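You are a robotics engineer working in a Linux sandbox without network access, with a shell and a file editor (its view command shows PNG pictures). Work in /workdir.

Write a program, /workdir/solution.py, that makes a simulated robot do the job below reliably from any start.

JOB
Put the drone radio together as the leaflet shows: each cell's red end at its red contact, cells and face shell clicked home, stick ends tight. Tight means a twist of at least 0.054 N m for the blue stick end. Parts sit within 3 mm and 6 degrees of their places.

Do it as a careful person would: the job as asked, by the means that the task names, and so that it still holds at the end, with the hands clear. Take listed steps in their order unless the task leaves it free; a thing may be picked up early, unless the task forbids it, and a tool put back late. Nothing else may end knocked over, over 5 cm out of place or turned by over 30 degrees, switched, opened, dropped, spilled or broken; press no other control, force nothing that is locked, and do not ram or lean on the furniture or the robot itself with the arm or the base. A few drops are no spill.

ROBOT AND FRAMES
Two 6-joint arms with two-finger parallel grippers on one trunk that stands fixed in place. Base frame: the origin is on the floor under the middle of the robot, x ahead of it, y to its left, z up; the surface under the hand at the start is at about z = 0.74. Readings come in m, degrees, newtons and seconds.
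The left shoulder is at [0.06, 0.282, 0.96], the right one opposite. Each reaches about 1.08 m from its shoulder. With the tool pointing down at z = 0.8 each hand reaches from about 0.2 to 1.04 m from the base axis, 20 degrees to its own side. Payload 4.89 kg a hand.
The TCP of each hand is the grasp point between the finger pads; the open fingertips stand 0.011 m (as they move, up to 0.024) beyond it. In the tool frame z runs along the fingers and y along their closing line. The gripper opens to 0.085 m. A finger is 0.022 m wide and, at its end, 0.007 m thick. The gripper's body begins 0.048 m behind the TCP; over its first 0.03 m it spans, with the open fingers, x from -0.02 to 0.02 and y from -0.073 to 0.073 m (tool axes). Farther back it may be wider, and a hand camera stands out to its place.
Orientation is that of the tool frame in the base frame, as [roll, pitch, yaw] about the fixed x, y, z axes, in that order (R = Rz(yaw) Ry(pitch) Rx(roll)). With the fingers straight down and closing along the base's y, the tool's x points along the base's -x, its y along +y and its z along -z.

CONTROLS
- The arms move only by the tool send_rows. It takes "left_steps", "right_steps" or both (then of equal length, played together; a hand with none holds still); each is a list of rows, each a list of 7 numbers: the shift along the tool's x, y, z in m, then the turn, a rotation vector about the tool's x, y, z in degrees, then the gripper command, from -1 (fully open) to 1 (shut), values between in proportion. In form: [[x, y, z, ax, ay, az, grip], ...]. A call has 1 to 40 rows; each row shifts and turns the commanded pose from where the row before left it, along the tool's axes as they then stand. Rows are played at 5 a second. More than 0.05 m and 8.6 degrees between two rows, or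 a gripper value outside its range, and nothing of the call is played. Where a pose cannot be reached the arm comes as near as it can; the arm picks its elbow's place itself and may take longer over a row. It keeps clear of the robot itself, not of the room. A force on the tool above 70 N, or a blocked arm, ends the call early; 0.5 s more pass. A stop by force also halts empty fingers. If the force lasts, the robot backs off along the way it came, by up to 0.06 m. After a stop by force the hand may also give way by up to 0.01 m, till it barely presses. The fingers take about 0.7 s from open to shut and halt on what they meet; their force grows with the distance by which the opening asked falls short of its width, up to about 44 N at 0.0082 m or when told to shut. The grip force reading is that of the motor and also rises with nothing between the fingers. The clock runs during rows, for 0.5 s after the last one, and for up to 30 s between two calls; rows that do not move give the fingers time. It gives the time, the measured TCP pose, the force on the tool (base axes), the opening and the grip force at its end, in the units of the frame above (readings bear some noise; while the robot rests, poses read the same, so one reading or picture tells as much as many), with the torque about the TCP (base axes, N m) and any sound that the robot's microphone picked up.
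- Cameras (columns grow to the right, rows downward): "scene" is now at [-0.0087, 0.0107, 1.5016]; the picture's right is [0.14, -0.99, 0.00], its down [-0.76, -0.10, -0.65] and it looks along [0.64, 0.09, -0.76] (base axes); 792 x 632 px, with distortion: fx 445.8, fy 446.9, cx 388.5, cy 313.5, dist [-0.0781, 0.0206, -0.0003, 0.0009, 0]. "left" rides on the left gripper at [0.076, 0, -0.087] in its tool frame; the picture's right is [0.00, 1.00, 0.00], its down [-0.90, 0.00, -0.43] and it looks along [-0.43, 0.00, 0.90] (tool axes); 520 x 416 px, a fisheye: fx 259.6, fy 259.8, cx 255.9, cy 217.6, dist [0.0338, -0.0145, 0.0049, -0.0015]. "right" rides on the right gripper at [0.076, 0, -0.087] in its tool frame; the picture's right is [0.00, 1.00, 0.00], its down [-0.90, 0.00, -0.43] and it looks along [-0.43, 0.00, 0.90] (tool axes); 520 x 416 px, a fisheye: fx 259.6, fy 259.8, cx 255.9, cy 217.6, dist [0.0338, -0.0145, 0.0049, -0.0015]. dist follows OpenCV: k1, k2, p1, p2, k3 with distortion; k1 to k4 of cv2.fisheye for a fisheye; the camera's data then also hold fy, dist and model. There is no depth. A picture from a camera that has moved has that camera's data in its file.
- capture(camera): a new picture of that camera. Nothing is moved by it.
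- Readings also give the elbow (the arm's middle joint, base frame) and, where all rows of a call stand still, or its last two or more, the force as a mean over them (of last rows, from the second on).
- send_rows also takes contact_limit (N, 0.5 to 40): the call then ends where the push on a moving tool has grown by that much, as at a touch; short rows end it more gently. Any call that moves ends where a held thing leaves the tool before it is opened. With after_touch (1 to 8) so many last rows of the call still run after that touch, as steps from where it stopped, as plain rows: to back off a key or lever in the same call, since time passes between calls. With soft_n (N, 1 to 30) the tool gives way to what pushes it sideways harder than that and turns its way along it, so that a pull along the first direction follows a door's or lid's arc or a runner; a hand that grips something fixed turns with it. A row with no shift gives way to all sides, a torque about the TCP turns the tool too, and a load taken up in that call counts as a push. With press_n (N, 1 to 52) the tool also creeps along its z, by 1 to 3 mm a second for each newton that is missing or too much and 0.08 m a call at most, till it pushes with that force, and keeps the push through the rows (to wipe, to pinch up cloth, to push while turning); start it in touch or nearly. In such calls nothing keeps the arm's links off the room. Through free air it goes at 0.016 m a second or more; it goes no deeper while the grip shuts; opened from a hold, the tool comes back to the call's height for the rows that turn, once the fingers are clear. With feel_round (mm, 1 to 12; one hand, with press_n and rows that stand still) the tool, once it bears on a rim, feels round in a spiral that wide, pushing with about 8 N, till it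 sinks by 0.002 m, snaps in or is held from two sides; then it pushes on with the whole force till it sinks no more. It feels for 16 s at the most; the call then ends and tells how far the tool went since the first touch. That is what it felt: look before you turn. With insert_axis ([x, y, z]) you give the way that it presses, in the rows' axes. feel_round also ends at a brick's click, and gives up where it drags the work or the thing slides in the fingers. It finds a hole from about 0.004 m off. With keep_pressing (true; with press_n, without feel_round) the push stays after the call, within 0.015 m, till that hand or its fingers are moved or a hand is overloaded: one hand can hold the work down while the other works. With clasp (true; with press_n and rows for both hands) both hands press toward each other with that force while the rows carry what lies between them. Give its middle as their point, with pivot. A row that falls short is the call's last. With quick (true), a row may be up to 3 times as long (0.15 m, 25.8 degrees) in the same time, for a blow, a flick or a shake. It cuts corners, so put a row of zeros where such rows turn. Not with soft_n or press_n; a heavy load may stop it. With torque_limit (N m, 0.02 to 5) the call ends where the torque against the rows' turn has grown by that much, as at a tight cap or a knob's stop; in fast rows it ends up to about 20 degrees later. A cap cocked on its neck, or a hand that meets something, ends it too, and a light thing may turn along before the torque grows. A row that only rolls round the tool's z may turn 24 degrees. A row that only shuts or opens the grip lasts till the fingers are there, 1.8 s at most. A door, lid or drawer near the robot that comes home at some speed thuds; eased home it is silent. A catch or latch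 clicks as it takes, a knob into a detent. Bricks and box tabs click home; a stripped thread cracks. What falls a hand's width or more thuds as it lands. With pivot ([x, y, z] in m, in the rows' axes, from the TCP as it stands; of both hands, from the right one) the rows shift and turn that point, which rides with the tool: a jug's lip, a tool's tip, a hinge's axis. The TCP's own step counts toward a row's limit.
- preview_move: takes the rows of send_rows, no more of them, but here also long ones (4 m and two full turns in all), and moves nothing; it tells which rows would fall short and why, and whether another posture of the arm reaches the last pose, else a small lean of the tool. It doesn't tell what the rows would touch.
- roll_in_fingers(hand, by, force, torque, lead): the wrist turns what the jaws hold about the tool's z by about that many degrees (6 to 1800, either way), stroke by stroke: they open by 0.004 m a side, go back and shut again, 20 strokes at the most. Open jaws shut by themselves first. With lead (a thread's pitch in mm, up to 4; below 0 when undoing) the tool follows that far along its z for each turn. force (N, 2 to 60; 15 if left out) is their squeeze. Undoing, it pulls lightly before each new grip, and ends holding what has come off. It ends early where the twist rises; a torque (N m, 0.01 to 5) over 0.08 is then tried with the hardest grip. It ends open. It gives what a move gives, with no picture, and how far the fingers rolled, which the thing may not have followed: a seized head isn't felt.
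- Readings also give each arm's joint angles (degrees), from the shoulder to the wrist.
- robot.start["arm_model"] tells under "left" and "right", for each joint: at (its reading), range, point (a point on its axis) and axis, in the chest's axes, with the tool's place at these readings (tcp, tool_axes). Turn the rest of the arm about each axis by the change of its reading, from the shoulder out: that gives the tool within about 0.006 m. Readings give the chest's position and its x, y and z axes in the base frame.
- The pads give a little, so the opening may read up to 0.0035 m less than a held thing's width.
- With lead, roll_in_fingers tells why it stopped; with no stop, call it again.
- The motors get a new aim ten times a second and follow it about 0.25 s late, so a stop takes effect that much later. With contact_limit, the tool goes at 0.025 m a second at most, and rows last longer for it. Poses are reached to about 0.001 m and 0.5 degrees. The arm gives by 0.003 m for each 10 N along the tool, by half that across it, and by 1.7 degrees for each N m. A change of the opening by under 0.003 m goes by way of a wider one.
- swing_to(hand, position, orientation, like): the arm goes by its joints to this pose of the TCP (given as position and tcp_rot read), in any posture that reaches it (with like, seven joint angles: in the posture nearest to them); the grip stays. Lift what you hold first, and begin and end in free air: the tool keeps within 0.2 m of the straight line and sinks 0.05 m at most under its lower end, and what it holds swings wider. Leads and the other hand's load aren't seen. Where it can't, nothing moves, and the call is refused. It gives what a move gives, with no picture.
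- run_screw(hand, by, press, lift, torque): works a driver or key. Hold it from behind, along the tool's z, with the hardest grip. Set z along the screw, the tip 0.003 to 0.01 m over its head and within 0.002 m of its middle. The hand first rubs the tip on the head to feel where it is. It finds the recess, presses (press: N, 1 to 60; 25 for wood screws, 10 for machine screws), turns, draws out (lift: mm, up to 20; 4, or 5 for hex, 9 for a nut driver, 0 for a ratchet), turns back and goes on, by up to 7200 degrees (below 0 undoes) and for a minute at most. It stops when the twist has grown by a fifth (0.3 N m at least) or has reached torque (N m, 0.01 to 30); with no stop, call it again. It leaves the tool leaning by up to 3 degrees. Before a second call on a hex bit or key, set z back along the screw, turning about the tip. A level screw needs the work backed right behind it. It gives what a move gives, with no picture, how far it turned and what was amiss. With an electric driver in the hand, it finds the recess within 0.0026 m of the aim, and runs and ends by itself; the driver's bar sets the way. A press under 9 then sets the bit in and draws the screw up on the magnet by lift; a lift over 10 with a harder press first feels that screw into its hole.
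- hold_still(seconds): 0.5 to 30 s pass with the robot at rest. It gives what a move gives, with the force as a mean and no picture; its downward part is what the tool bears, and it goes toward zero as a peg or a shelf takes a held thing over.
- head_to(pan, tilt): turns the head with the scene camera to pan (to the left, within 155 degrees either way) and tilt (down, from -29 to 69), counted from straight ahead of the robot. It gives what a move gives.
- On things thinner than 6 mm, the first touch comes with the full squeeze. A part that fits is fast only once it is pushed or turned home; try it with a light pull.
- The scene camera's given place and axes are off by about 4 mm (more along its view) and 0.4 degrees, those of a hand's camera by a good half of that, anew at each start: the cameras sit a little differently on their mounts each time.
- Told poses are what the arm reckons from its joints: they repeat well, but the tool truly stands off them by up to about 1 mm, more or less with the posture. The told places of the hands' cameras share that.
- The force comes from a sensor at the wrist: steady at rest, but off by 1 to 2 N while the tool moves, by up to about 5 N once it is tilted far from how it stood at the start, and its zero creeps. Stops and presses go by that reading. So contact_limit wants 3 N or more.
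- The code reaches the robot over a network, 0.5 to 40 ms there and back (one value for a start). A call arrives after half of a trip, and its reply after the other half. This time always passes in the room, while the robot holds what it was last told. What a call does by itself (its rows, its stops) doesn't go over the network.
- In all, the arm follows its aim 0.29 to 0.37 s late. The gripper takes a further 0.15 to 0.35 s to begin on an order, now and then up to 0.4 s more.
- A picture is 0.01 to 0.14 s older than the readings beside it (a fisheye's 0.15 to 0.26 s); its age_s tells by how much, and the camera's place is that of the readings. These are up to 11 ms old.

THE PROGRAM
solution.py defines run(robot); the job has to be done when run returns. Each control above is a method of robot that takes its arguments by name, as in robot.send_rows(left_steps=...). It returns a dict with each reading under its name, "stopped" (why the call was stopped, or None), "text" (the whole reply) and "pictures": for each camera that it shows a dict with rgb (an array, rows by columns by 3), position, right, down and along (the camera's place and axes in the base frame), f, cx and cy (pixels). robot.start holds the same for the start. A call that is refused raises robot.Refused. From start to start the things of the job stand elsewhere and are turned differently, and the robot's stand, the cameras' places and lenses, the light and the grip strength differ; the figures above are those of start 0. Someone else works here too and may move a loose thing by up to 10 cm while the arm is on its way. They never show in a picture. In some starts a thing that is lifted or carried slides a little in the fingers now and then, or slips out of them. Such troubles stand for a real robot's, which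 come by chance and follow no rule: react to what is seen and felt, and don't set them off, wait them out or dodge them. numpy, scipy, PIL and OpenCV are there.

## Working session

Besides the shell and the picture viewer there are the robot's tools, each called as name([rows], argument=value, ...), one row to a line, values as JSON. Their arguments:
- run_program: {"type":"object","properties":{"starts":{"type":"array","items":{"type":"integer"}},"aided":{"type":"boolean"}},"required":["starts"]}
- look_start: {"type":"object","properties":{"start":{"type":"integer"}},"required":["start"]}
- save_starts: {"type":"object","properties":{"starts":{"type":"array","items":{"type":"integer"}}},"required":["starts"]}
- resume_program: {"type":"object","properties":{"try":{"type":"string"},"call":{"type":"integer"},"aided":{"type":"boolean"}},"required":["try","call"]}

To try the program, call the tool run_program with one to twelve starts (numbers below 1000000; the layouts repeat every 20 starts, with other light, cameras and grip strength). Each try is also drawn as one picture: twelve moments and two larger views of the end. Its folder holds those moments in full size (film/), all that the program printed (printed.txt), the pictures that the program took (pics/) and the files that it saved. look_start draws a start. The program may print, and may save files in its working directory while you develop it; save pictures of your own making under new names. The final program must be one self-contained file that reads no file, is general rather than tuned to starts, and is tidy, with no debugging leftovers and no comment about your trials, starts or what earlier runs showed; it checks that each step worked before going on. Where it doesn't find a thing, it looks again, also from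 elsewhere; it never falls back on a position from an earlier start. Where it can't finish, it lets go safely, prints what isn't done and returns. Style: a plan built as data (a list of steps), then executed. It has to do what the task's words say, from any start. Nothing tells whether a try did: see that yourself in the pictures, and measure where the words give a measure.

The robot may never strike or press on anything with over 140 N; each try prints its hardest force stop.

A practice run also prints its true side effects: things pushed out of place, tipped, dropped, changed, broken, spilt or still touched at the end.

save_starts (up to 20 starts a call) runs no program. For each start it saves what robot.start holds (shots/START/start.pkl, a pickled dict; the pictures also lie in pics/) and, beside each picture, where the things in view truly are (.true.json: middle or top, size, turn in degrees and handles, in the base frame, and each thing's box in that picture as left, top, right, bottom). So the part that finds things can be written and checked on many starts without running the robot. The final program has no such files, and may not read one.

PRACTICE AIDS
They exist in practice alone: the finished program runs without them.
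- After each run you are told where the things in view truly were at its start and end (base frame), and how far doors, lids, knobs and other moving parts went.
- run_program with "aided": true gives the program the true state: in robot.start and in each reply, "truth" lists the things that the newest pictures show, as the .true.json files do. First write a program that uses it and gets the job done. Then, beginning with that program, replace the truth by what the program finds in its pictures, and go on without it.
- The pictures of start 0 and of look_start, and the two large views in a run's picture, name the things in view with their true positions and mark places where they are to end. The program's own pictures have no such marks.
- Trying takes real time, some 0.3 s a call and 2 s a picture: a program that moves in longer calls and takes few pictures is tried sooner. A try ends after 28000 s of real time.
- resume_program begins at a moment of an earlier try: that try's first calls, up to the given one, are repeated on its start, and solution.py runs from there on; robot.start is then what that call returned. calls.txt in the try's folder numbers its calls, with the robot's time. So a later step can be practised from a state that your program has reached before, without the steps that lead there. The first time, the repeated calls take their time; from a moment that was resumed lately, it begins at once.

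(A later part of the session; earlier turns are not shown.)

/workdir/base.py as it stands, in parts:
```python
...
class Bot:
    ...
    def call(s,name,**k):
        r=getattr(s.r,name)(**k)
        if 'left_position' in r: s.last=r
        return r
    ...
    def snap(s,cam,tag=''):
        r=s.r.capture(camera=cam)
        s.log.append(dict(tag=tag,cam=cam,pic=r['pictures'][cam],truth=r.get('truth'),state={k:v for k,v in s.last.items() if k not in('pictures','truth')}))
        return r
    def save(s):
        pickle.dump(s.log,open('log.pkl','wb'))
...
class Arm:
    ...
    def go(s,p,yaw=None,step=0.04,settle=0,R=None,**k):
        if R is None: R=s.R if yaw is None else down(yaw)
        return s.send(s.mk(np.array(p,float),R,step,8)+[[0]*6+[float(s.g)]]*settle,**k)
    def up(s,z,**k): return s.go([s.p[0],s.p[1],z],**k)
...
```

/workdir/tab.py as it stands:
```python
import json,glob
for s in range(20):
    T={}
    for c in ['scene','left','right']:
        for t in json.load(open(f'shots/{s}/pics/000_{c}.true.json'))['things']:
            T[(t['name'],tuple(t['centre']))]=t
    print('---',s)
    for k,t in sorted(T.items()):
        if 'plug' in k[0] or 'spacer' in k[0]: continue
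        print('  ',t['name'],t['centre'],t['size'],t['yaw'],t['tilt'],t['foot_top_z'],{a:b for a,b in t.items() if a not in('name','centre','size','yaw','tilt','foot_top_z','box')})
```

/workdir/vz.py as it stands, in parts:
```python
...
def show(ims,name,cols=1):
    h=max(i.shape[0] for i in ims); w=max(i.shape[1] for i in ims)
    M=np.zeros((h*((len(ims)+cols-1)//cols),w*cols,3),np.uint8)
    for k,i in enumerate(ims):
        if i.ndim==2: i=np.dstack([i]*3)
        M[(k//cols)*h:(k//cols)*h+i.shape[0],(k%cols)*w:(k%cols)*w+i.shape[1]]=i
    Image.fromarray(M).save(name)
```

View /workdir/start0/pics/000_scene.png

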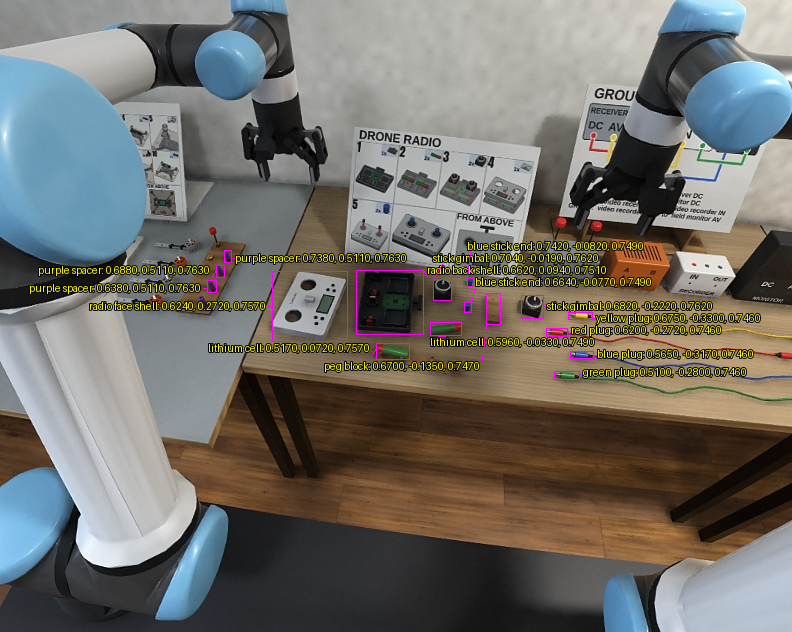

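View /workdir/v/m0.png

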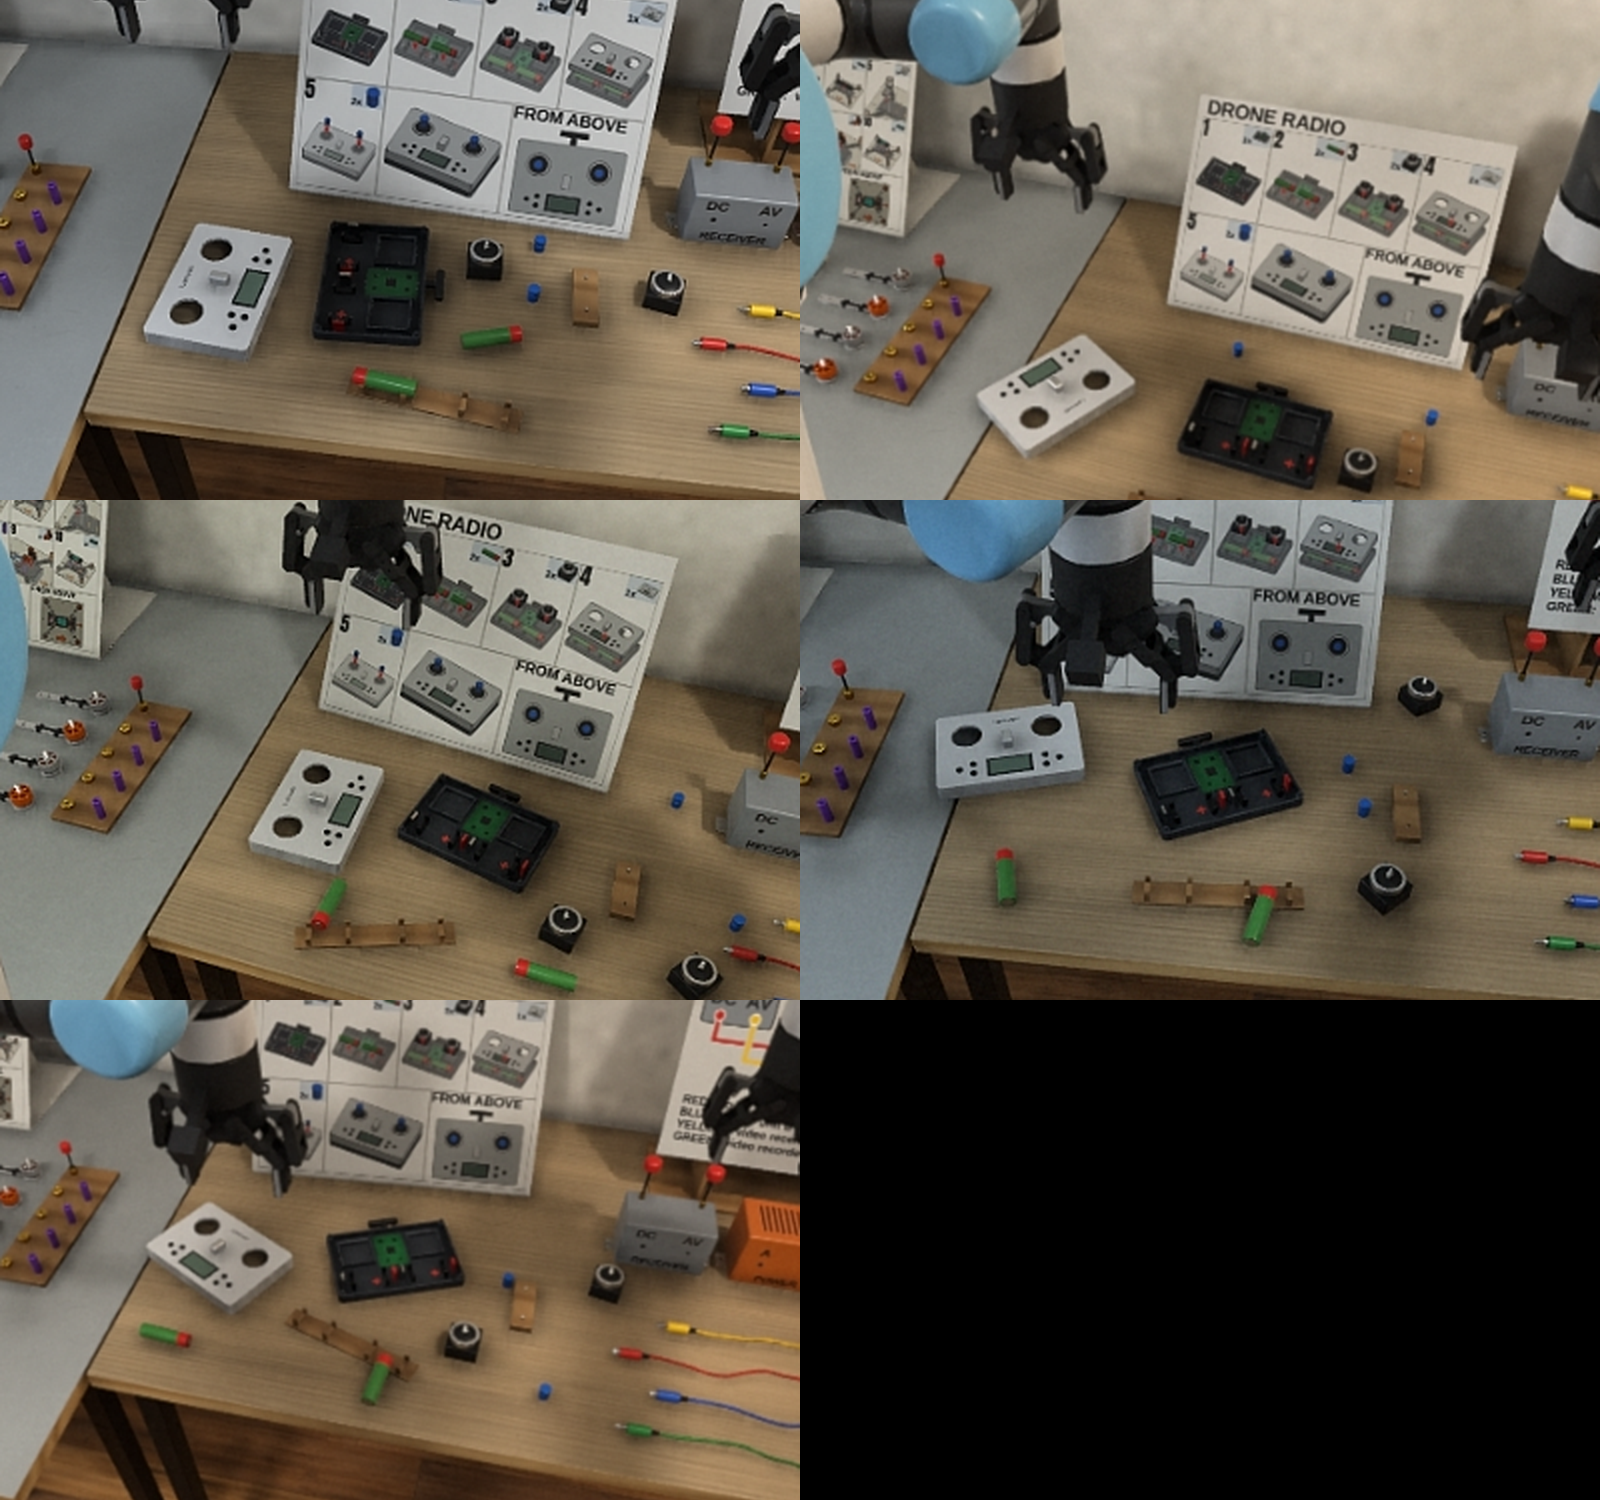

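```bash
cd /workdir && python3 tab.py | awk '/^---/{printf "\n%s ",$0;next} /back shell|face shell|cell|gimbal|stick end|peg/{print}' | cut -c1-130 | head -70; ls -la runs/*/log.pkl; python3 - <<'E'
import pickle
for r in ['002_start0','003_start0']:
    L=pickle.load(open(f'/workdir/runs/{r}/log.pkl','rb'))
    print(r,[(i,l['tag'],l['cam']) for i,l in enumerate(L)])
E
```

```text
--- 0    blue stick end [0.664, -0.077, 0.749] [0.014, 0.014, 0.018] -37.0 0 [0.74, 0.758] {}
   blue stick end [0.742, -0.082, 0.749] [0.014, 0.014, 0.018] -132.0 0 [0.74, 0.758] {}
   lithium cell [0.517, 0.072, 0.757] [0.065, 0.018, 0.018] 82.0 3 [0.748, 0.766] {}
   lithium cell [0.596, -0.033, 0.749] [0.065, 0.018, 0.018] -73.0 0 [0.74, 0.758] {}
   peg block [0.67, -0.135, 0.747] [0.028, 0.08, 0.015] -90.0 0 [0.74, 0.755] {}
   radio back shell [0.662, 0.094, 0.751] [0.17, 0.139, 0.022] -177.0 0 [0.74, 0.762] {}
   radio face shell [0.624, 0.272, 0.757] [0.17, 0.118, 0.034] -5.0 0 [0.74, 0.774] {}
   stick gimbal [0.682, -0.222, 0.762] [0.04, 0.04, 0.045] 78.0 0 [0.74, 0.785] {}
   stick gimbal [0.704, -0.019, 0.762] [0.04, 0.04, 0.045] -87.0 0 [0.74, 0.785] {}

--- 1    blue stick end [0.689, -0.105, 0.749] [0.014, 0.014, 0.018] 179.0 0 [0.74, 0.758] {}
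   blue stick end [0.735, 0.158, 0.749] [0.014, 0.014, 0.018] -25.0 0 [0.74, 0.758] {}
   lithium cell [0.419, 0.191, 0.749] [0.065, 0.018, 0.018] 88.0 0 [0.74, 0.758] {}
   lithium cell [0.435, 0.073, 0.751] [0.065, 0.018, 0.018] -170.0 12 [0.738, 0.764] {}
   peg block [0.62, -0.085, 0.747] [0.028, 0.08, 0.015] -90.0 0 [0.74, 0.755] {}
   radio back shell [0.617, 0.103, 0.751] [0.17, 0.139, 0.022] -93.0 0 [0.74, 0.762] {}
   radio face shell [0.59, 0.363, 0.757] [0.17, 0.118, 0.034] 148.0 0 [0.74, 0.774] {}
   stick gimbal [0.452, -0.012, 0.762] [0.04, 0.04, 0.045] 36.0 0 [0.74, 0.785] {}
   stick gimbal [0.58, -0.025, 0.762] [0.04, 0.04, 0.045] 177.0 0 [0.74, 0.785] {}

--- 2    blue stick end [0.607, -0.213, 0.749] [0.014, 0.014, 0.018] 62.0 0 [0.74, 0.758] {}
   blue stick end [0.782, -0.135, 0.749] [0.014, 0.014, 0.018] 36.0 0 [0.74, 0.758] {}
   cell rest [0.475, 0.178, 0.749] [0.18, 0.028, 0.017] -71.0 0 [0.74, 0.757] {}
   lithium cell [0.478, -0.013, 0.749] [0.065, 0.018, 0.018] 87.0 0 [0.74, 0.758] {}
   lithium cell [0.495, 0.239, 0.751] [0.065, 0.018, 0.018] 177.0 103 [0.738, 0.764] {}
   peg block [0.62, -0.085, 0.747] [0.028, 0.08, 0.015] -90.0 0 [0.74, 0.755] {}
   radio back shell [0.668, 0.098, 0.751] [0.17, 0.139, 0.022] -104.0 0 [0.74, 0.762] {}
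   radio face shell [0.631, 0.301, 0.757] [0.17, 0.118, 0.034] -2.0 0 [0.74, 0.774] {}
   stick gimbal [0.517, -0.168, 0.762] [0.04, 0.04, 0.045] 140.0 0 [0.74, 0.785] {}
   stick gimbal [0.54, -0.022, 0.762] [0.04, 0.04, 0.045] 74.0 0 [0.74, 0.785] {}

--- 3    blue stick end [0.669, -0.137, 0.749] [0.014, 0.014, 0.018] 3.0 0 [0.74, 0.758] {}
   blue stick end [0.735, -0.121, 0.749] [0.014, 0.014, 0.018] -105.0 0 [0.74, 0.758] {}
   cell rest [0.536, 0.019, 0.749] [0.18, 0.028, 0.017] -86.0 0 [0.74, 0.757] {}
   lithium cell [0.509, -0.026, 0.751] [0.065, 0.018, 0.018] -14.0 11 [0.738, 0.765] {}
   lithium cell [0.53, 0.243, 0.749] [0.065, 0.018, 0.018] 16.0 0 [0.74, 0.758] {}
   peg block [0.67, -0.185, 0.747] [0.028, 0.08, 0.015] -90.0 0 [0.74, 0.755] {}
   radio back shell [0.701, 0.036, 0.751] [0.17, 0.139, 0.022] -65.0 0 [0.74, 0.762] {}
   radio face shell [0.717, 0.283, 0.757] [0.17, 0.118, 0.034] -73.0 0 [0.74, 0.774] {}
   stick gimbal [0.557, -0.155, 0.762] [0.04, 0.04, 0.045] -48.0 0 [0.74, 0.785] {}
   stick gimbal [0.863, -0.214, 0.762] [0.04, 0.04, 0.045] 35.0 0 [0.74, 0.785] {}

--- 4    blue stick end [0.537, -0.071, 0.749] [0.014, 0.014, 0.018] -32.0 0 [0.74, 0.758] {}
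   blue stick end [0.707, -0.01, 0.749] [0.014, 0.014, 0.018] -124.0 0 [0.74, 0.758] {}
   cell rest [0.563, 0.171, 0.749] [0.18, 0.028, 0.017] -108.0 0 [0.74, 0.757] {}
   lithium cell [0.512, 0.125, 0.751] [0.065, 0.018, 0.018] -7.0 12 [0.738, 0.764] {}
   lithium cell [0.522, 0.398, 0.749] [0.065, 0.018, 0.018] -94.0 0 [0.74, 0.758] {}
   peg block [0.67, -0.035, 0.747] [0.028, 0.08, 0.015] -90.0 0 [0.74, 0.755] {}
   radio back shell [0.723, 0.15, 0.751] [0.17, 0.139, 0.022] -67.0 0 [0.74, 0.762] {}
   radio face shell [0.667, 0.379, 0.757] [0.17, 0.118, 0.034] -118.0 0 [0.74, 0.774] {}
   stick gimbal [0.588, 0.033, 0.762] [0.04, 0.04, 0.045] -93.0 0 [0.74, 0.785] {}
   stick gimbal [0.726, -0.14, 0.762] [0.04, 0.04, 0.045] 170.0 0 [0.74, 0.785] {}

--- 5    blue stick end [0.589, -0.154, 0.759] [0.014, 0.014, 0.018] 63.0 0 [0.75, 0.768] {}
   blue stick end [0.674, -0.125, 0.749] [0.014, 0.014, 0.018] 30.0 0 [0.74, 0.758] {}
   cell rest [0.435, 0.08, 0.749] [0.18, 0.028, 0.017] -90.0 0 [0.74, 0.757] {}
   lithium cell [0.412, 0.26, 0.749] [0.065, 0.018, 0.018] 176.0 0 [0.74, 0.758] {}
   lithium cell [0.466, -0.059, 0.749] [0.065, 0.018, 0.018] -57.0 0 [0.74, 0.758] {}
   peg block [0.554, -0.148, 0.747] [0.028, 0.08, 0.015] -83.0 0 [0.74, 0.755] {}
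   radio back shell [0.624, 0.055, 0.751] [0.17, 0.139, 0.022] -117.0 0 [0.74, 0.762] {}
   radio face shell [0.578, 0.359, 0.757] [0.17, 0.118, 0.034] 101.0 0 [0.74, 0.774] {}
   stick gimbal [0.476, -0.161, 0.762] [0.04, 0.04, 0.045] 177.0 0 [0.74, 0.785] {}
   stick gimbal [0.694, -0.179, 0.762] [0.04, 0.04, 0.045] -12.0 0 [0.74, 0.785] {}

--- 6    blue stick end [0.617, -0.136, 0.749] [0.014, 0.014, 0.018] -79.0 0 [0.74, 0.758] {}
   blue stick end [0.647, -0.058, 0.749] [0.014, 0.014, 0.018] -101.0 0 [0.74, 0.758] {}
   cell rest [0.547, 0.044, 0.749] [0.18, 0.028, 0.017] -90.0 0 [0.74, 0.757] {}
   lithium cell [0.548, -0.008, 0.757] [0.065, 0.018, 0.018] -90.0 3 [0.748, 0.766] {}
   lithium cell [0.561, 0.2, 0.749] [0.065, 0.018, 0.018] -48.0 0 [0.74, 0.758] {}
-rw-r--r-- 1 agent agent  9807057 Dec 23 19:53 runs/002_start0/log.pkl
-rw-r--r-- 1 agent agent 22882950 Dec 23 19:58 runs/003_start0/log.pkl
-rw-r--r-- 1 agent agent 16345047 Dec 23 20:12 runs/006_start0/log.pkl
-rw-r--r-- 1 agent agent 14382493 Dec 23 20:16 runs/007_start20/log.pkl
-rw-r--r-- 1 agent agent  1307609 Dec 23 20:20 runs/008_start20/log.pkl
-rw-r--r-- 1 agent agent  3268751 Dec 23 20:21 runs/009_start20/log.pkl
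-rw-r--r-- 1 agent agent  1961052 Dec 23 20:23 runs/010_start20/log.pkl
-rw-r--r-- 1 agent agent  1307426 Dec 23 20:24 runs/011_start20/log.pkl
-rw-r--r-- 1 agent agent 14382479 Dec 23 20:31 runs/012_start40/log.pkl
002_start0 [(0, 'back', 'left'), (1, 'back0_0.83', 'left'), (2, 'back0_0.79', 'left'), (3, 'back-90_0.83', 'left'), (4, 'back-90_0.79', 'left'), (5, 'back90_0.83', 'left'), (6, 'back90_0.79', 'left'), (7, 'face', 'left'), (8, 'face', 'left'), (9, 'small', 'right'), (10, 'small', 'right'), (11, 'gimbal', 'right'), (12, 'cells', 'right'), (13, 'leaf', 'right'), (14, 'leaf', 'right')]
003_start0 [(0, 'face 0 0.17 0', 'left'), (1, 'face 90 0.16 0', 'left'), (2, 'face 135 0.17 0', 'left'), (3, 'face -90 0.16 0', 'left'), (4, 'face -135 0.2 0', 'left'), (5, 'face 0 0.2 -25', 'left'), (6, 'face 0 0.16 30', 'left'), (7, 'face 90 0.16 30', 'left'), (8, 'back 0 0.17 0', 'left'), (9, 'back 90 0.16 0', 'left'), (10, 'back 135 0.17 0', 'left'), (11, 'back -90 0.16 0', 'left'), (12, 'back -135 0.2 0', 'left'), (13, 'back 0 0.2 -25', 'left'), (14, 'back -90 0.16 30', 'left'), (15, 'back 0 0.17 30', 'left'), (16, 'gimbal -12 0.15 0', 'left'), (17, 'gimbal -102 0.15 0', 'left'), (18, 'gimbal 78 0.15 0', 'left'), (19, 'gimbal -12 0.15 -25', 'left'), (20, 'gimbal -12 0.155 35', 'left'), (21, 'gimbal -57 0.155 35', 'left'), (22, 'end 0 0.16 0', 'left'), (23, 'end 90 0.16 0', 'left'), (24, 'end 0 0.16 30', 'left'), (25, 'cell 17 0.15 0', 'left'), (26, 'cell -73 0.15 0', 'left'), (27, 'cell 107 0.15 0', 'left'), (28, 'grip -1', 'left'), (29, 'grip -0.5', 'left'), (30, 'grip 0', 'left'), (31, 'grip 0.25', 'left'), (32, 'grip 0.5', 'left'), (33, 'grip 0.7', 'left'), (34, 'grip 1', 'left')]
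```

```bash
cd /workdir && python3 - <<'E'
from vz import *
L=pickle.load(open('runs/003_start0/log.pkl','rb'))
show([L[i]['pic']['rgb'] for i in (0,3,8,11,16,22,25,33,34)],'v/a.png',3)
L=pickle.load(open('runs/012_start40/log.pkl','rb'))
print([(i,l['tag']) for i,l in enumerate(L)])
L7=pickle.load(open('runs/007_start20/log.pkl','rb'))
print([(i,l['tag']) for i,l in enumerate(L7)])
L6=pickle.load(open('runs/006_start0/log.pkl','rb'))
print([(i,l['tag']) for i,l in enumerate(L6)])
for r in ('009','010'):
    L6=pickle.load(open(f'runs/{r}_start20/log.pkl','rb'))
    print([(i,l['tag']) for i,l in enumerate(L6)])
E
```

```text
[(0, 'pre stick gimbal'), (1, 'held stick gimbal'), (2, 'pre stick gimbal'), (3, 'held stick gimbal'), (4, 'pre blue stick end'), (5, 'held blue stick end'), (6, 'over'), (7, 'on'), (8, 'rolled'), (9, 'rolled'), (10, 'rolled'), (11, 'rolled'), (12, 'after'), (13, 'pre blue stick end'), (14, 'held blue stick end'), (15, 'over'), (16, 'on'), (17, 'rolled'), (18, 'rolled'), (19, 'rolled'), (20, 'rolled'), (21, 'after')]
[(0, 'pre lithium cell'), (1, 'held lithium cell'), (2, 'over lithium cell'), (3, 'in lithium cell'), (4, 'after lithium cell'), (5, 'pre lithium cell'), (6, 'held lithium cell'), (7, 'over lithium cell'), (8, 'in lithium cell'), (9, 'after lithium cell'), (10, 'pre stick gimbal'), (11, 'held stick gimbal'), (12, 'over stick gimbal'), (13, 'in stick gimbal'), (14, 'after stick gimbal'), (15, 'pre stick gimbal'), (16, 'held stick gimbal'), (17, 'over stick gimbal'), (18, 'in stick gimbal'), (19, 'after stick gimbal'), (20, 'pre radio face shell'), (21, 'held radio face shell')]
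[(0, 'pre lithium cell'), (1, 'held lithium cell'), (2, 'over lithium cell'), (3, 'in lithium cell'), (4, 'after lithium cell'), (5, 'pre lithium cell'), (6, 'held lithium cell'), (7, 'over lithium cell'), (8, 'in lithium cell'), (9, 'after lithium cell'), (10, 'pre stick gimbal'), (11, 'held stick gimbal'), (12, 'over stick gimbal'), (13, 'in stick gimbal'), (14, 'after stick gimbal'), (15, 'pre stick gimbal'), (16, 'held stick gimbal'), (17, 'over stick gimbal'), (18, 'in stick gimbal'), (19, 'after stick gimbal'), (20, 'pre radio face shell'), (21, 'held radio face shell'), (22, 'over radio face shell'), (23, 'in radio face shell'), (24, 'after radio face shell')]
[(0, 'shut'), (1, 'held'), (2, 'over'), (3, 'in'), (4, 'after')]
[(0, 'over'), (1, 'in'), (2, 'after')]
```

View /workdir/v/a.png

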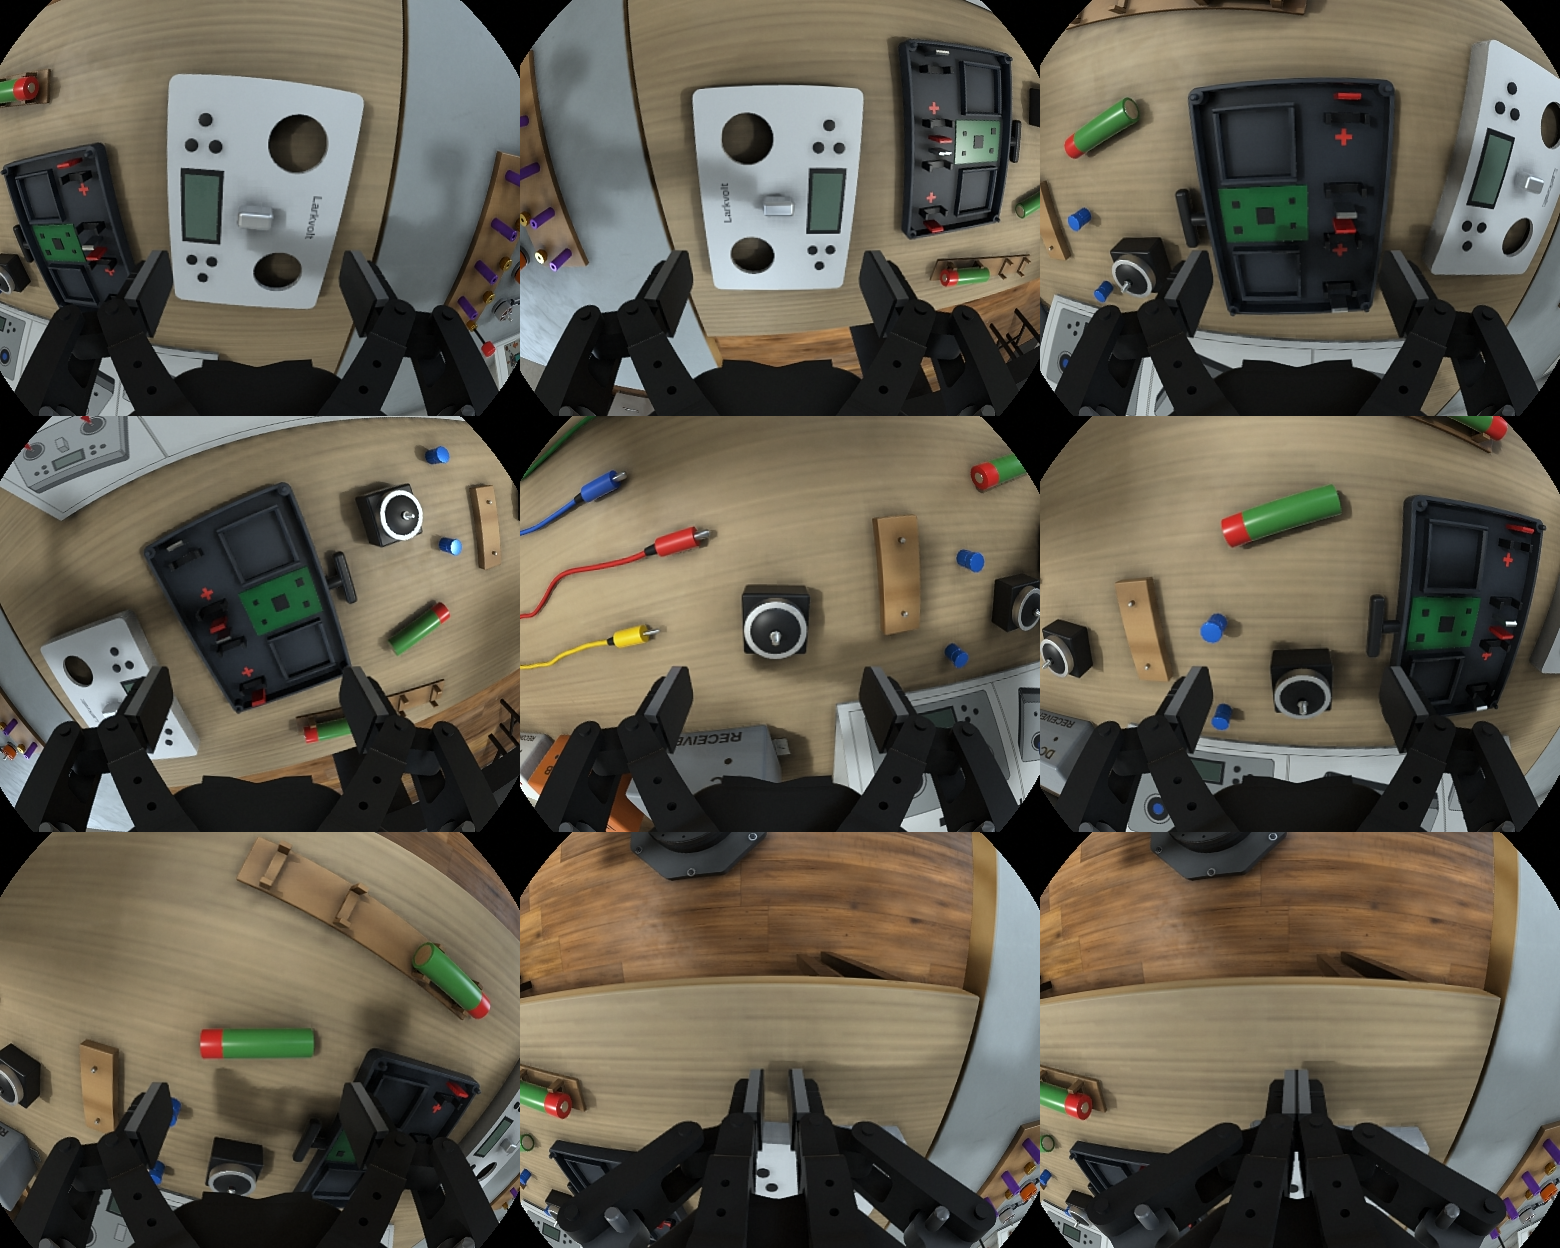

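```bash
cd /workdir && python3 - <<'E'
from vz import *
L=pickle.load(open('runs/012_start40/log.pkl','rb'))
L6=pickle.load(open('runs/006_start0/log.pkl','rb'))
L9=pickle.load(open('runs/009_start20/log.pkl','rb'))
show([L6[i]['pic']['rgb'] for i in (1,2,11,12,19)]+[L9[i]['pic']['rgb'] for i in (2,4)]+[L[i]['pic']['rgb'] for i in (5,6)],'v/a.png',3)
E
cat runs/012_start40/out.txt | cut -c1-260 | sed -n 14,60p
```

```text
down p=[0.6646, -0.0777, 0.7686] rot=[179.8, 0.1, -179.9] F=[0.1, -0.3, 0.5] T=[0.06, 0.01, 0.02] gap=0.0296 gf=0.1 
shut p=[0.6646, -0.0778, 0.7688] rot=[179.8, 0.1, -179.9] F=[-0.12, -0.16, 0.72] T=[0.02, -0.01, 0.01] gap=0.014 gf=40.5 
lifted p=[0.664, -0.0775, 0.8505] rot=[179.8, 0.1, -179.9] F=[-0.06, 0.21, -0.29] T=[-0.05, 0.02, -0.02] gap=0.014 gf=40.7 
{'name': 'blue stick end', 'centre': [0.614, 0.08, 0.805], 'size': [0.014, 0.014, 0.018], 'yaw': -37.0, 'tilt': 1, 'foot_top_z': [0.795, 0.814]} {'name': 'stick gimbal', 'centre': [0.615, 0.08, 0.766], 'size': [0.04, 0.04, 0.045], 'yaw': -87.0, 'tilt': 0, 'foo
z=0.8190 p=[0.6145, 0.08, 0.8191] rot=[179.8, 0.1, -179.9] F=[0.22, 0.15, 0.18] T=[0.0, 0.0, -0.01] gap=0.014 gf=40.5 
z=0.8180 p=[0.6145, 0.0801, 0.8179] rot=[179.8, 0.1, -179.9] F=[-0.25, -0.17, 0.36] T=[0.06, -0.07, -0.01] gap=0.014 gf=40.1 
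z=0.8170 p=[0.6144, 0.0801, 0.8169] rot=[179.8, 0.1, -179.9] F=[0.02, -0.23, 0.6] T=[0.05, -0.03, 0.01] gap=0.014 gf=40.7 
z=0.8160 p=[0.6143, 0.0801, 0.8159] rot=[179.8, 0.1, -179.9] F=[0.38, -0.2, 0.85] T=[0.04, 0.08, 0.0] gap=0.014 gf=40.2 
z=0.8150 p=[0.6143, 0.0802, 0.8149] rot=[179.8, 0.1, -179.9] F=[0.19, -0.09, 0.4] T=[0.05, 0.01, -0.02] gap=0.014 gf=40.7 
z=0.8140 p=[0.6144, 0.08, 0.8142] rot=[179.8, 0.1, -179.9] F=[0.16, -0.24, 0.49] T=[0.02, 0.02, 0.0] gap=0.014 gf=41.3 
z=0.8130 p=[0.6144, 0.08, 0.8131] rot=[179.8, 0.1, -179.9] F=[0.18, 0.07, -0.23] T=[-0.01, 0.02, 0.01] gap=0.014 gf=41.2 
z=0.8120 p=[0.6145, 0.0799, 0.8128] rot=[179.8, 0.1, -179.9] F=[0.1, -0.07, 1.93] T=[0.04, 0.02, 0.0] gap=0.014 gf=40.5 
z=0.8110 p=[0.6145, 0.0799, 0.8128] rot=[179.7, 0.1, -179.9] F=[0.1, -0.25, 2.98] T=[0.07, -0.02, 0.0] gap=0.014 gf=41.0 
z=0.8100 p=[0.6146, 0.0797, 0.8126] rot=[179.7, 0.1, -179.9] F=[-0.32, -0.73, 4.78] T=[0.1, 0.02, 0.02] gap=0.014 gf=40.2 
{'name': 'blue stick end', 'centre': [0.614, 0.08, 0.793], 'size': [0.014, 0.014, 0.018], 'yaw': -37.0, 'tilt': 1, 'foot_top_z': [0.784, 0.802]}
roll p=[0.6155, 0.08, 0.8111] rot=[179.6, 0.4, -179.6] F=[0.24, 0.19, 0.02] T=[0.0, 0.04, 0.02] gap=0.0212 gf=0.0 fingers rolled: 720.0 | strokes: 6
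{'name': 'blue stick end', 'centre': [0.616, 0.081, 0.791], 'size': [0.014, 0.014, 0.018], 'yaw': -35.0, 'tilt': 0, 'foot_top_z': [0.782, 0.8]} {'name': 'radio back shell', 'centre': [0.664, 0.094, 0.751], 'size': [0.17, 0.139, 0.022], 'yaw': -178.0, 'tilt': 0
roll p=[0.6167, 0.0795, 0.8109] rot=[179.6, -0.1, -179.5] F=[0.15, 0.07, 0.19] T=[0.01, 0.06, 0.0] gap=0.0204 gf=0.1 fingers rolled: 720.0 | strokes: 7
{'name': 'blue stick end', 'centre': [0.617, 0.08, 0.79], 'size': [0.014, 0.014, 0.018], 'yaw': -40.0, 'tilt': 0, 'foot_top_z': [0.781, 0.799]} {'name': 'radio back shell', 'centre': [0.667, 0.082, 0.751], 'size': [0.17, 0.139, 0.022], 'yaw': 169.0, 'tilt': 0,
roll p=[0.6163, 0.0793, 0.8113] rot=[179.5, -0.1, 174.6] F=[-0.3, 0.22, 0.41] T=[0.0, -0.03, 0.0] gap=0.0216 gf=0.2 heard: thud, thud, thud | fingers rolled: 239.0 | strokes: 4 | stopped: the twist at the wrist rose to the torque asked for
{'name': 'blue stick end', 'centre': [0.616, 0.08, 0.79], 'size': [0.014, 0.014, 0.018], 'yaw': 74.0, 'tilt': 0, 'foot_top_z': [0.781, 0.799]} {'name': 'radio back shell', 'centre': [0.588, 0.121, 0.751], 'size': [0.17, 0.139, 0.022], 'yaw': -70.0, 'tilt': 0, 
roll p=[0.6166, 0.0804, 0.8123] rot=[179.6, 0.6, -102.3] F=[0.14, -0.41, -0.18] T=[0.05, 0.01, 0.02] gap=0.0216 gf=0.0 fingers rolled: 637.0 | strokes: 8 | stopped: the twist at the wrist rose to the torque asked for
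{'name': 'blue stick end', 'centre': [0.616, 0.08, 0.79], 'size': [0.014, 0.014, 0.018], 'yaw': 157.0, 'tilt': 0, 'foot_top_z': [0.781, 0.799]} {'name': 'radio back shell', 'centre': [0.572, 0.057, 0.751], 'size': [0.17, 0.139, 0.022], 'yaw': 15.0, 'tilt': 0, 
{'name': 'blue stick end', 'centre': [0.742, -0.082, 0.749], 'size': [0.014, 0.014, 0.018], 'yaw': -132.0, 'tilt': 0, 'foot_top_z': [0.74, 0.758]}
down p=[0.7414, -0.0824, 0.7681] rot=[179.9, 0.1, 179.7] F=[-0.1, 0.0, 0.2] T=[0.01, 0.0, 0.0] gap=0.0304 gf=0.2 
shut p=[0.7414, -0.0824, 0.7681] rot=[179.9, 0.1, 179.6] F=[0.14, -0.17, 0.26] T=[0.05, 0.02, 0.0] gap=0.014 gf=41.2 
lifted p=[0.7412, -0.0823, 0.8497] rot=[179.9, 0.1, 179.7] F=[-0.21, -0.29, 0.01] T=[0.03, -0.01, -0.01] gap=0.014 gf=40.9 
{'name': 'blue stick end', 'centre': [0.711, 0.084, 0.799], 'size': [0.014, 0.014, 0.018], 'yaw': -136.0, 'tilt': 6, 'foot_top_z': [0.789, 0.809]} {'name': 'stick gimbal', 'centre': [0.616, 0.08, 0.766], 'size': [0.04, 0.04, 0.045], 'yaw': 105.0, 'tilt': 0, 'f
touch p=[0.7102, 0.0846, 0.8002] rot=[179.9, 0.1, 179.6] F=[0.1, 0.1, 0.5] T=[-0.01, 0.02, 0.01] gap=0.014 gf=41.3 
feel p=[0.7102, 0.0837, 0.775] rot=[-180.0, 0.2, 178.6] F=[-0.55, -0.06, 5.4] T=[0.06, -0.11, 0.0] gap=0.014 gf=41.0 the left tool went since the first touch: [-0.0001, -0.0006, 0.0]
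{'name': 'blue stick end', 'centre': [0.71, 0.083, 0.75], 'size': [0.014, 0.014, 0.018], 'yaw': -137.0, 'tilt': 6, 'foot_top_z': [0.739, 0.76]}
roll p=[0.7107, 0.0861, 0.7759] rot=[-179.6, -0.1, 179.7] F=[-0.19, 0.19, -0.1] T=[-0.01, -0.01, 0.0] gap=0.0216 gf=0.0 fingers rolled: 720.0 | strokes: 6
{'name': 'blue stick end', 'centre': [0.714, 0.086, 0.749], 'size': [0.014, 0.014, 0.018], 'yaw': -132.0, 'tilt': 0, 'foot_top_z': [0.74, 0.758]} {'name': 'radio back shell', 'centre': [0.572, 0.057, 0.751], 'size': [0.17, 0.139, 0.022], 'yaw': 15.0, 'tilt': 0
roll p=[0.7102, 0.0866, 0.7769] rot=[-179.3, 0.2, 179.5] F=[-0.25, 0.26, 0.09] T=[-0.05, -0.03, 0.0] gap=0.022 gf=0.0 fingers rolled: 720.0 | strokes: 6
{'name': 'blue stick end', 'centre': [0.712, 0.086, 0.749], 'size': [0.014, 0.014, 0.018], 'yaw': -134.0, 'tilt': 0, 'foot_top_z': [0.74, 0.758]} {'name': 'radio back shell', 'centre': [0.572, 0.057, 0.751], 'size': [0.17, 0.139, 0.022], 'yaw': 15.0, 'tilt': 0
roll p=[0.7101, 0.0869, 0.7783] rot=[-179.5, -0.2, 179.6] F=[-0.07, -0.03, -0.04] T=[0.01, 0.03, 0.02] gap=0.0216 gf=0.1 fingers rolled: 720.0 | strokes: 6
{'name': 'blue stick end', 'centre': [0.711, 0.087, 0.749], 'size': [0.014, 0.014, 0.018], 'yaw': -135.0, 'tilt': 0, 'foot_top_z': [0.74, 0.758]} {'name': 'radio back shell', 'centre': [0.572, 0.057, 0.751], 'size': [0.17, 0.139, 0.022], 'yaw': 15.0, 'tilt': 0
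roll p=[0.7103, 0.0873, 0.7822] rot=[-179.1, 0.1, -170.7] F=[-0.29, 0.02, 0.17] T=[0.01, -0.03, 0.01] gap=0.0 gf=32.8 fingers rolled: 530.0 | strokes: 4 | stopped: the grip shut on nothing
{'name': 'blue stick end', 'centre': [0.713, 0.074, 0.747], 'size': [0.014, 0.014, 0.018], 'yaw': 18.0, 'tilt': 86, 'foot_top_z': [0.737, 0.757]} {'name': 'radio back shell', 'centre': [0.572, 0.057, 0.751], 'size': [0.17, 0.139, 0.022], 'yaw': 15.0, 'tilt': 0
```

View /workdir/v/a.png

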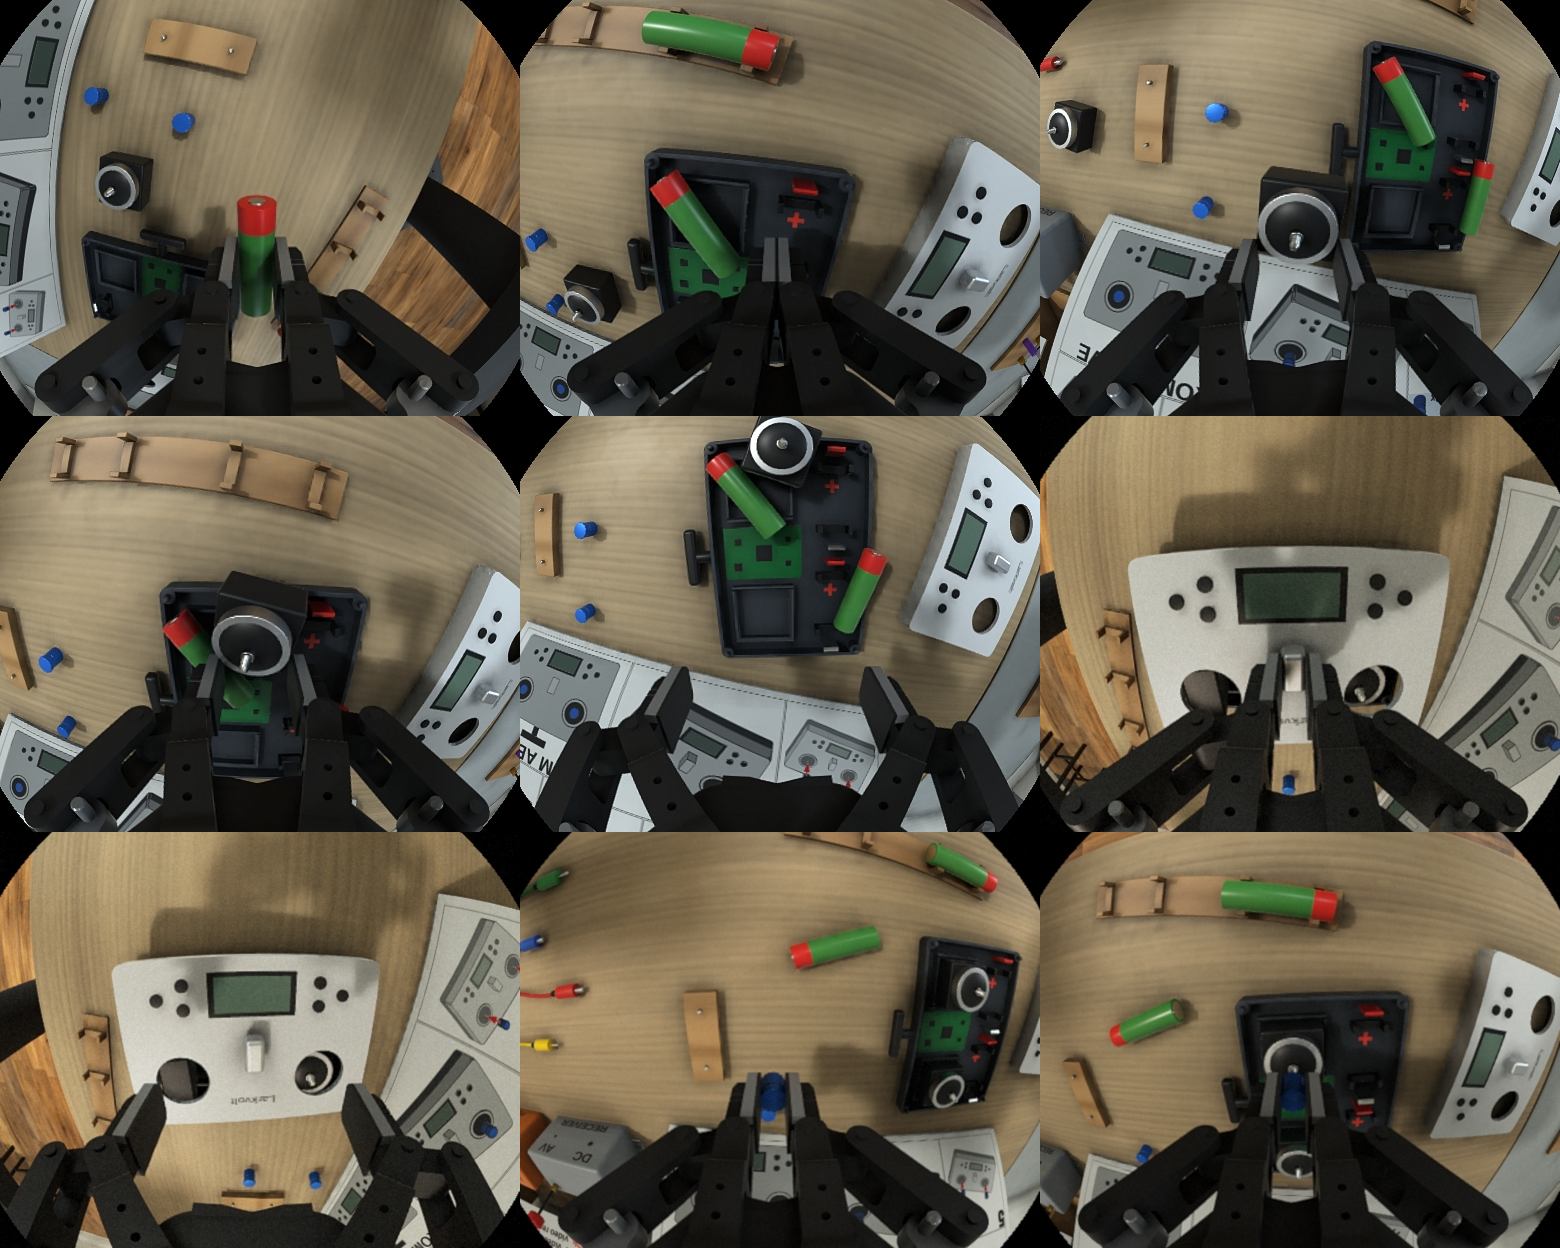

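```bash
cd /workdir && cp base.py solution.py && cat >> solution.py <<'E'
def run(robot):
    b=Bot(robot); L=Arm(b,'left'); Rt=Arm(b,'right')
    T={}
    def note(r):
        for t in r.get('truth') or []:
            if any(k in t['name'] for k in ('shell','lithium','gimbal','stick end')):
                key=[k for k in T if k[0]==t['name'] and np.hypot(T[k]['centre'][0]-t['centre'][0],T[k]['centre'][1]-t['centre'][1])<0.005]
                T[key[0] if key else (t['name'],len(T))]=t
    Rt.up(1.08); L.up(1.08)
    Rt.go([0.56,-0.2,1.0],0); note(b.snap('right','survey'))
    Rt.go([0.35,-0.52,1.08]); L.go([0.35,0.52,1.08],0)
    b.call('head_to',pan=7,tilt=50); note(b.snap('scene','survey'))
    for y in (0.32,0.08,-0.15):
        L.go([0.54,y,0.97],0,settle=1); note(b.snap('left','survey'))
    things=sorted(T.values(),key=lambda t:t['centre'][1])
    for t in things:
        c=np.array(t['centre'])
        if np.hypot(c[0]-0.06,c[1]-0.282)>0.86: continue
        views=[(0,0,0.84),(0,0.045,0.84)]
        if 'back' in t['name']: views=[(0,0,0.86),(-80,0,0.85),(80,0,0.85),(0,0.045,0.83)]
        for yaw,dy,z in views:
            L.go([c[0]-(0.01 if dy else 0),c[1]+dy,z+0.01],yaw); L.up(z,settle=2); b.snap('left',t['name'])
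    b.save()
E
```

```text
(no output)
```

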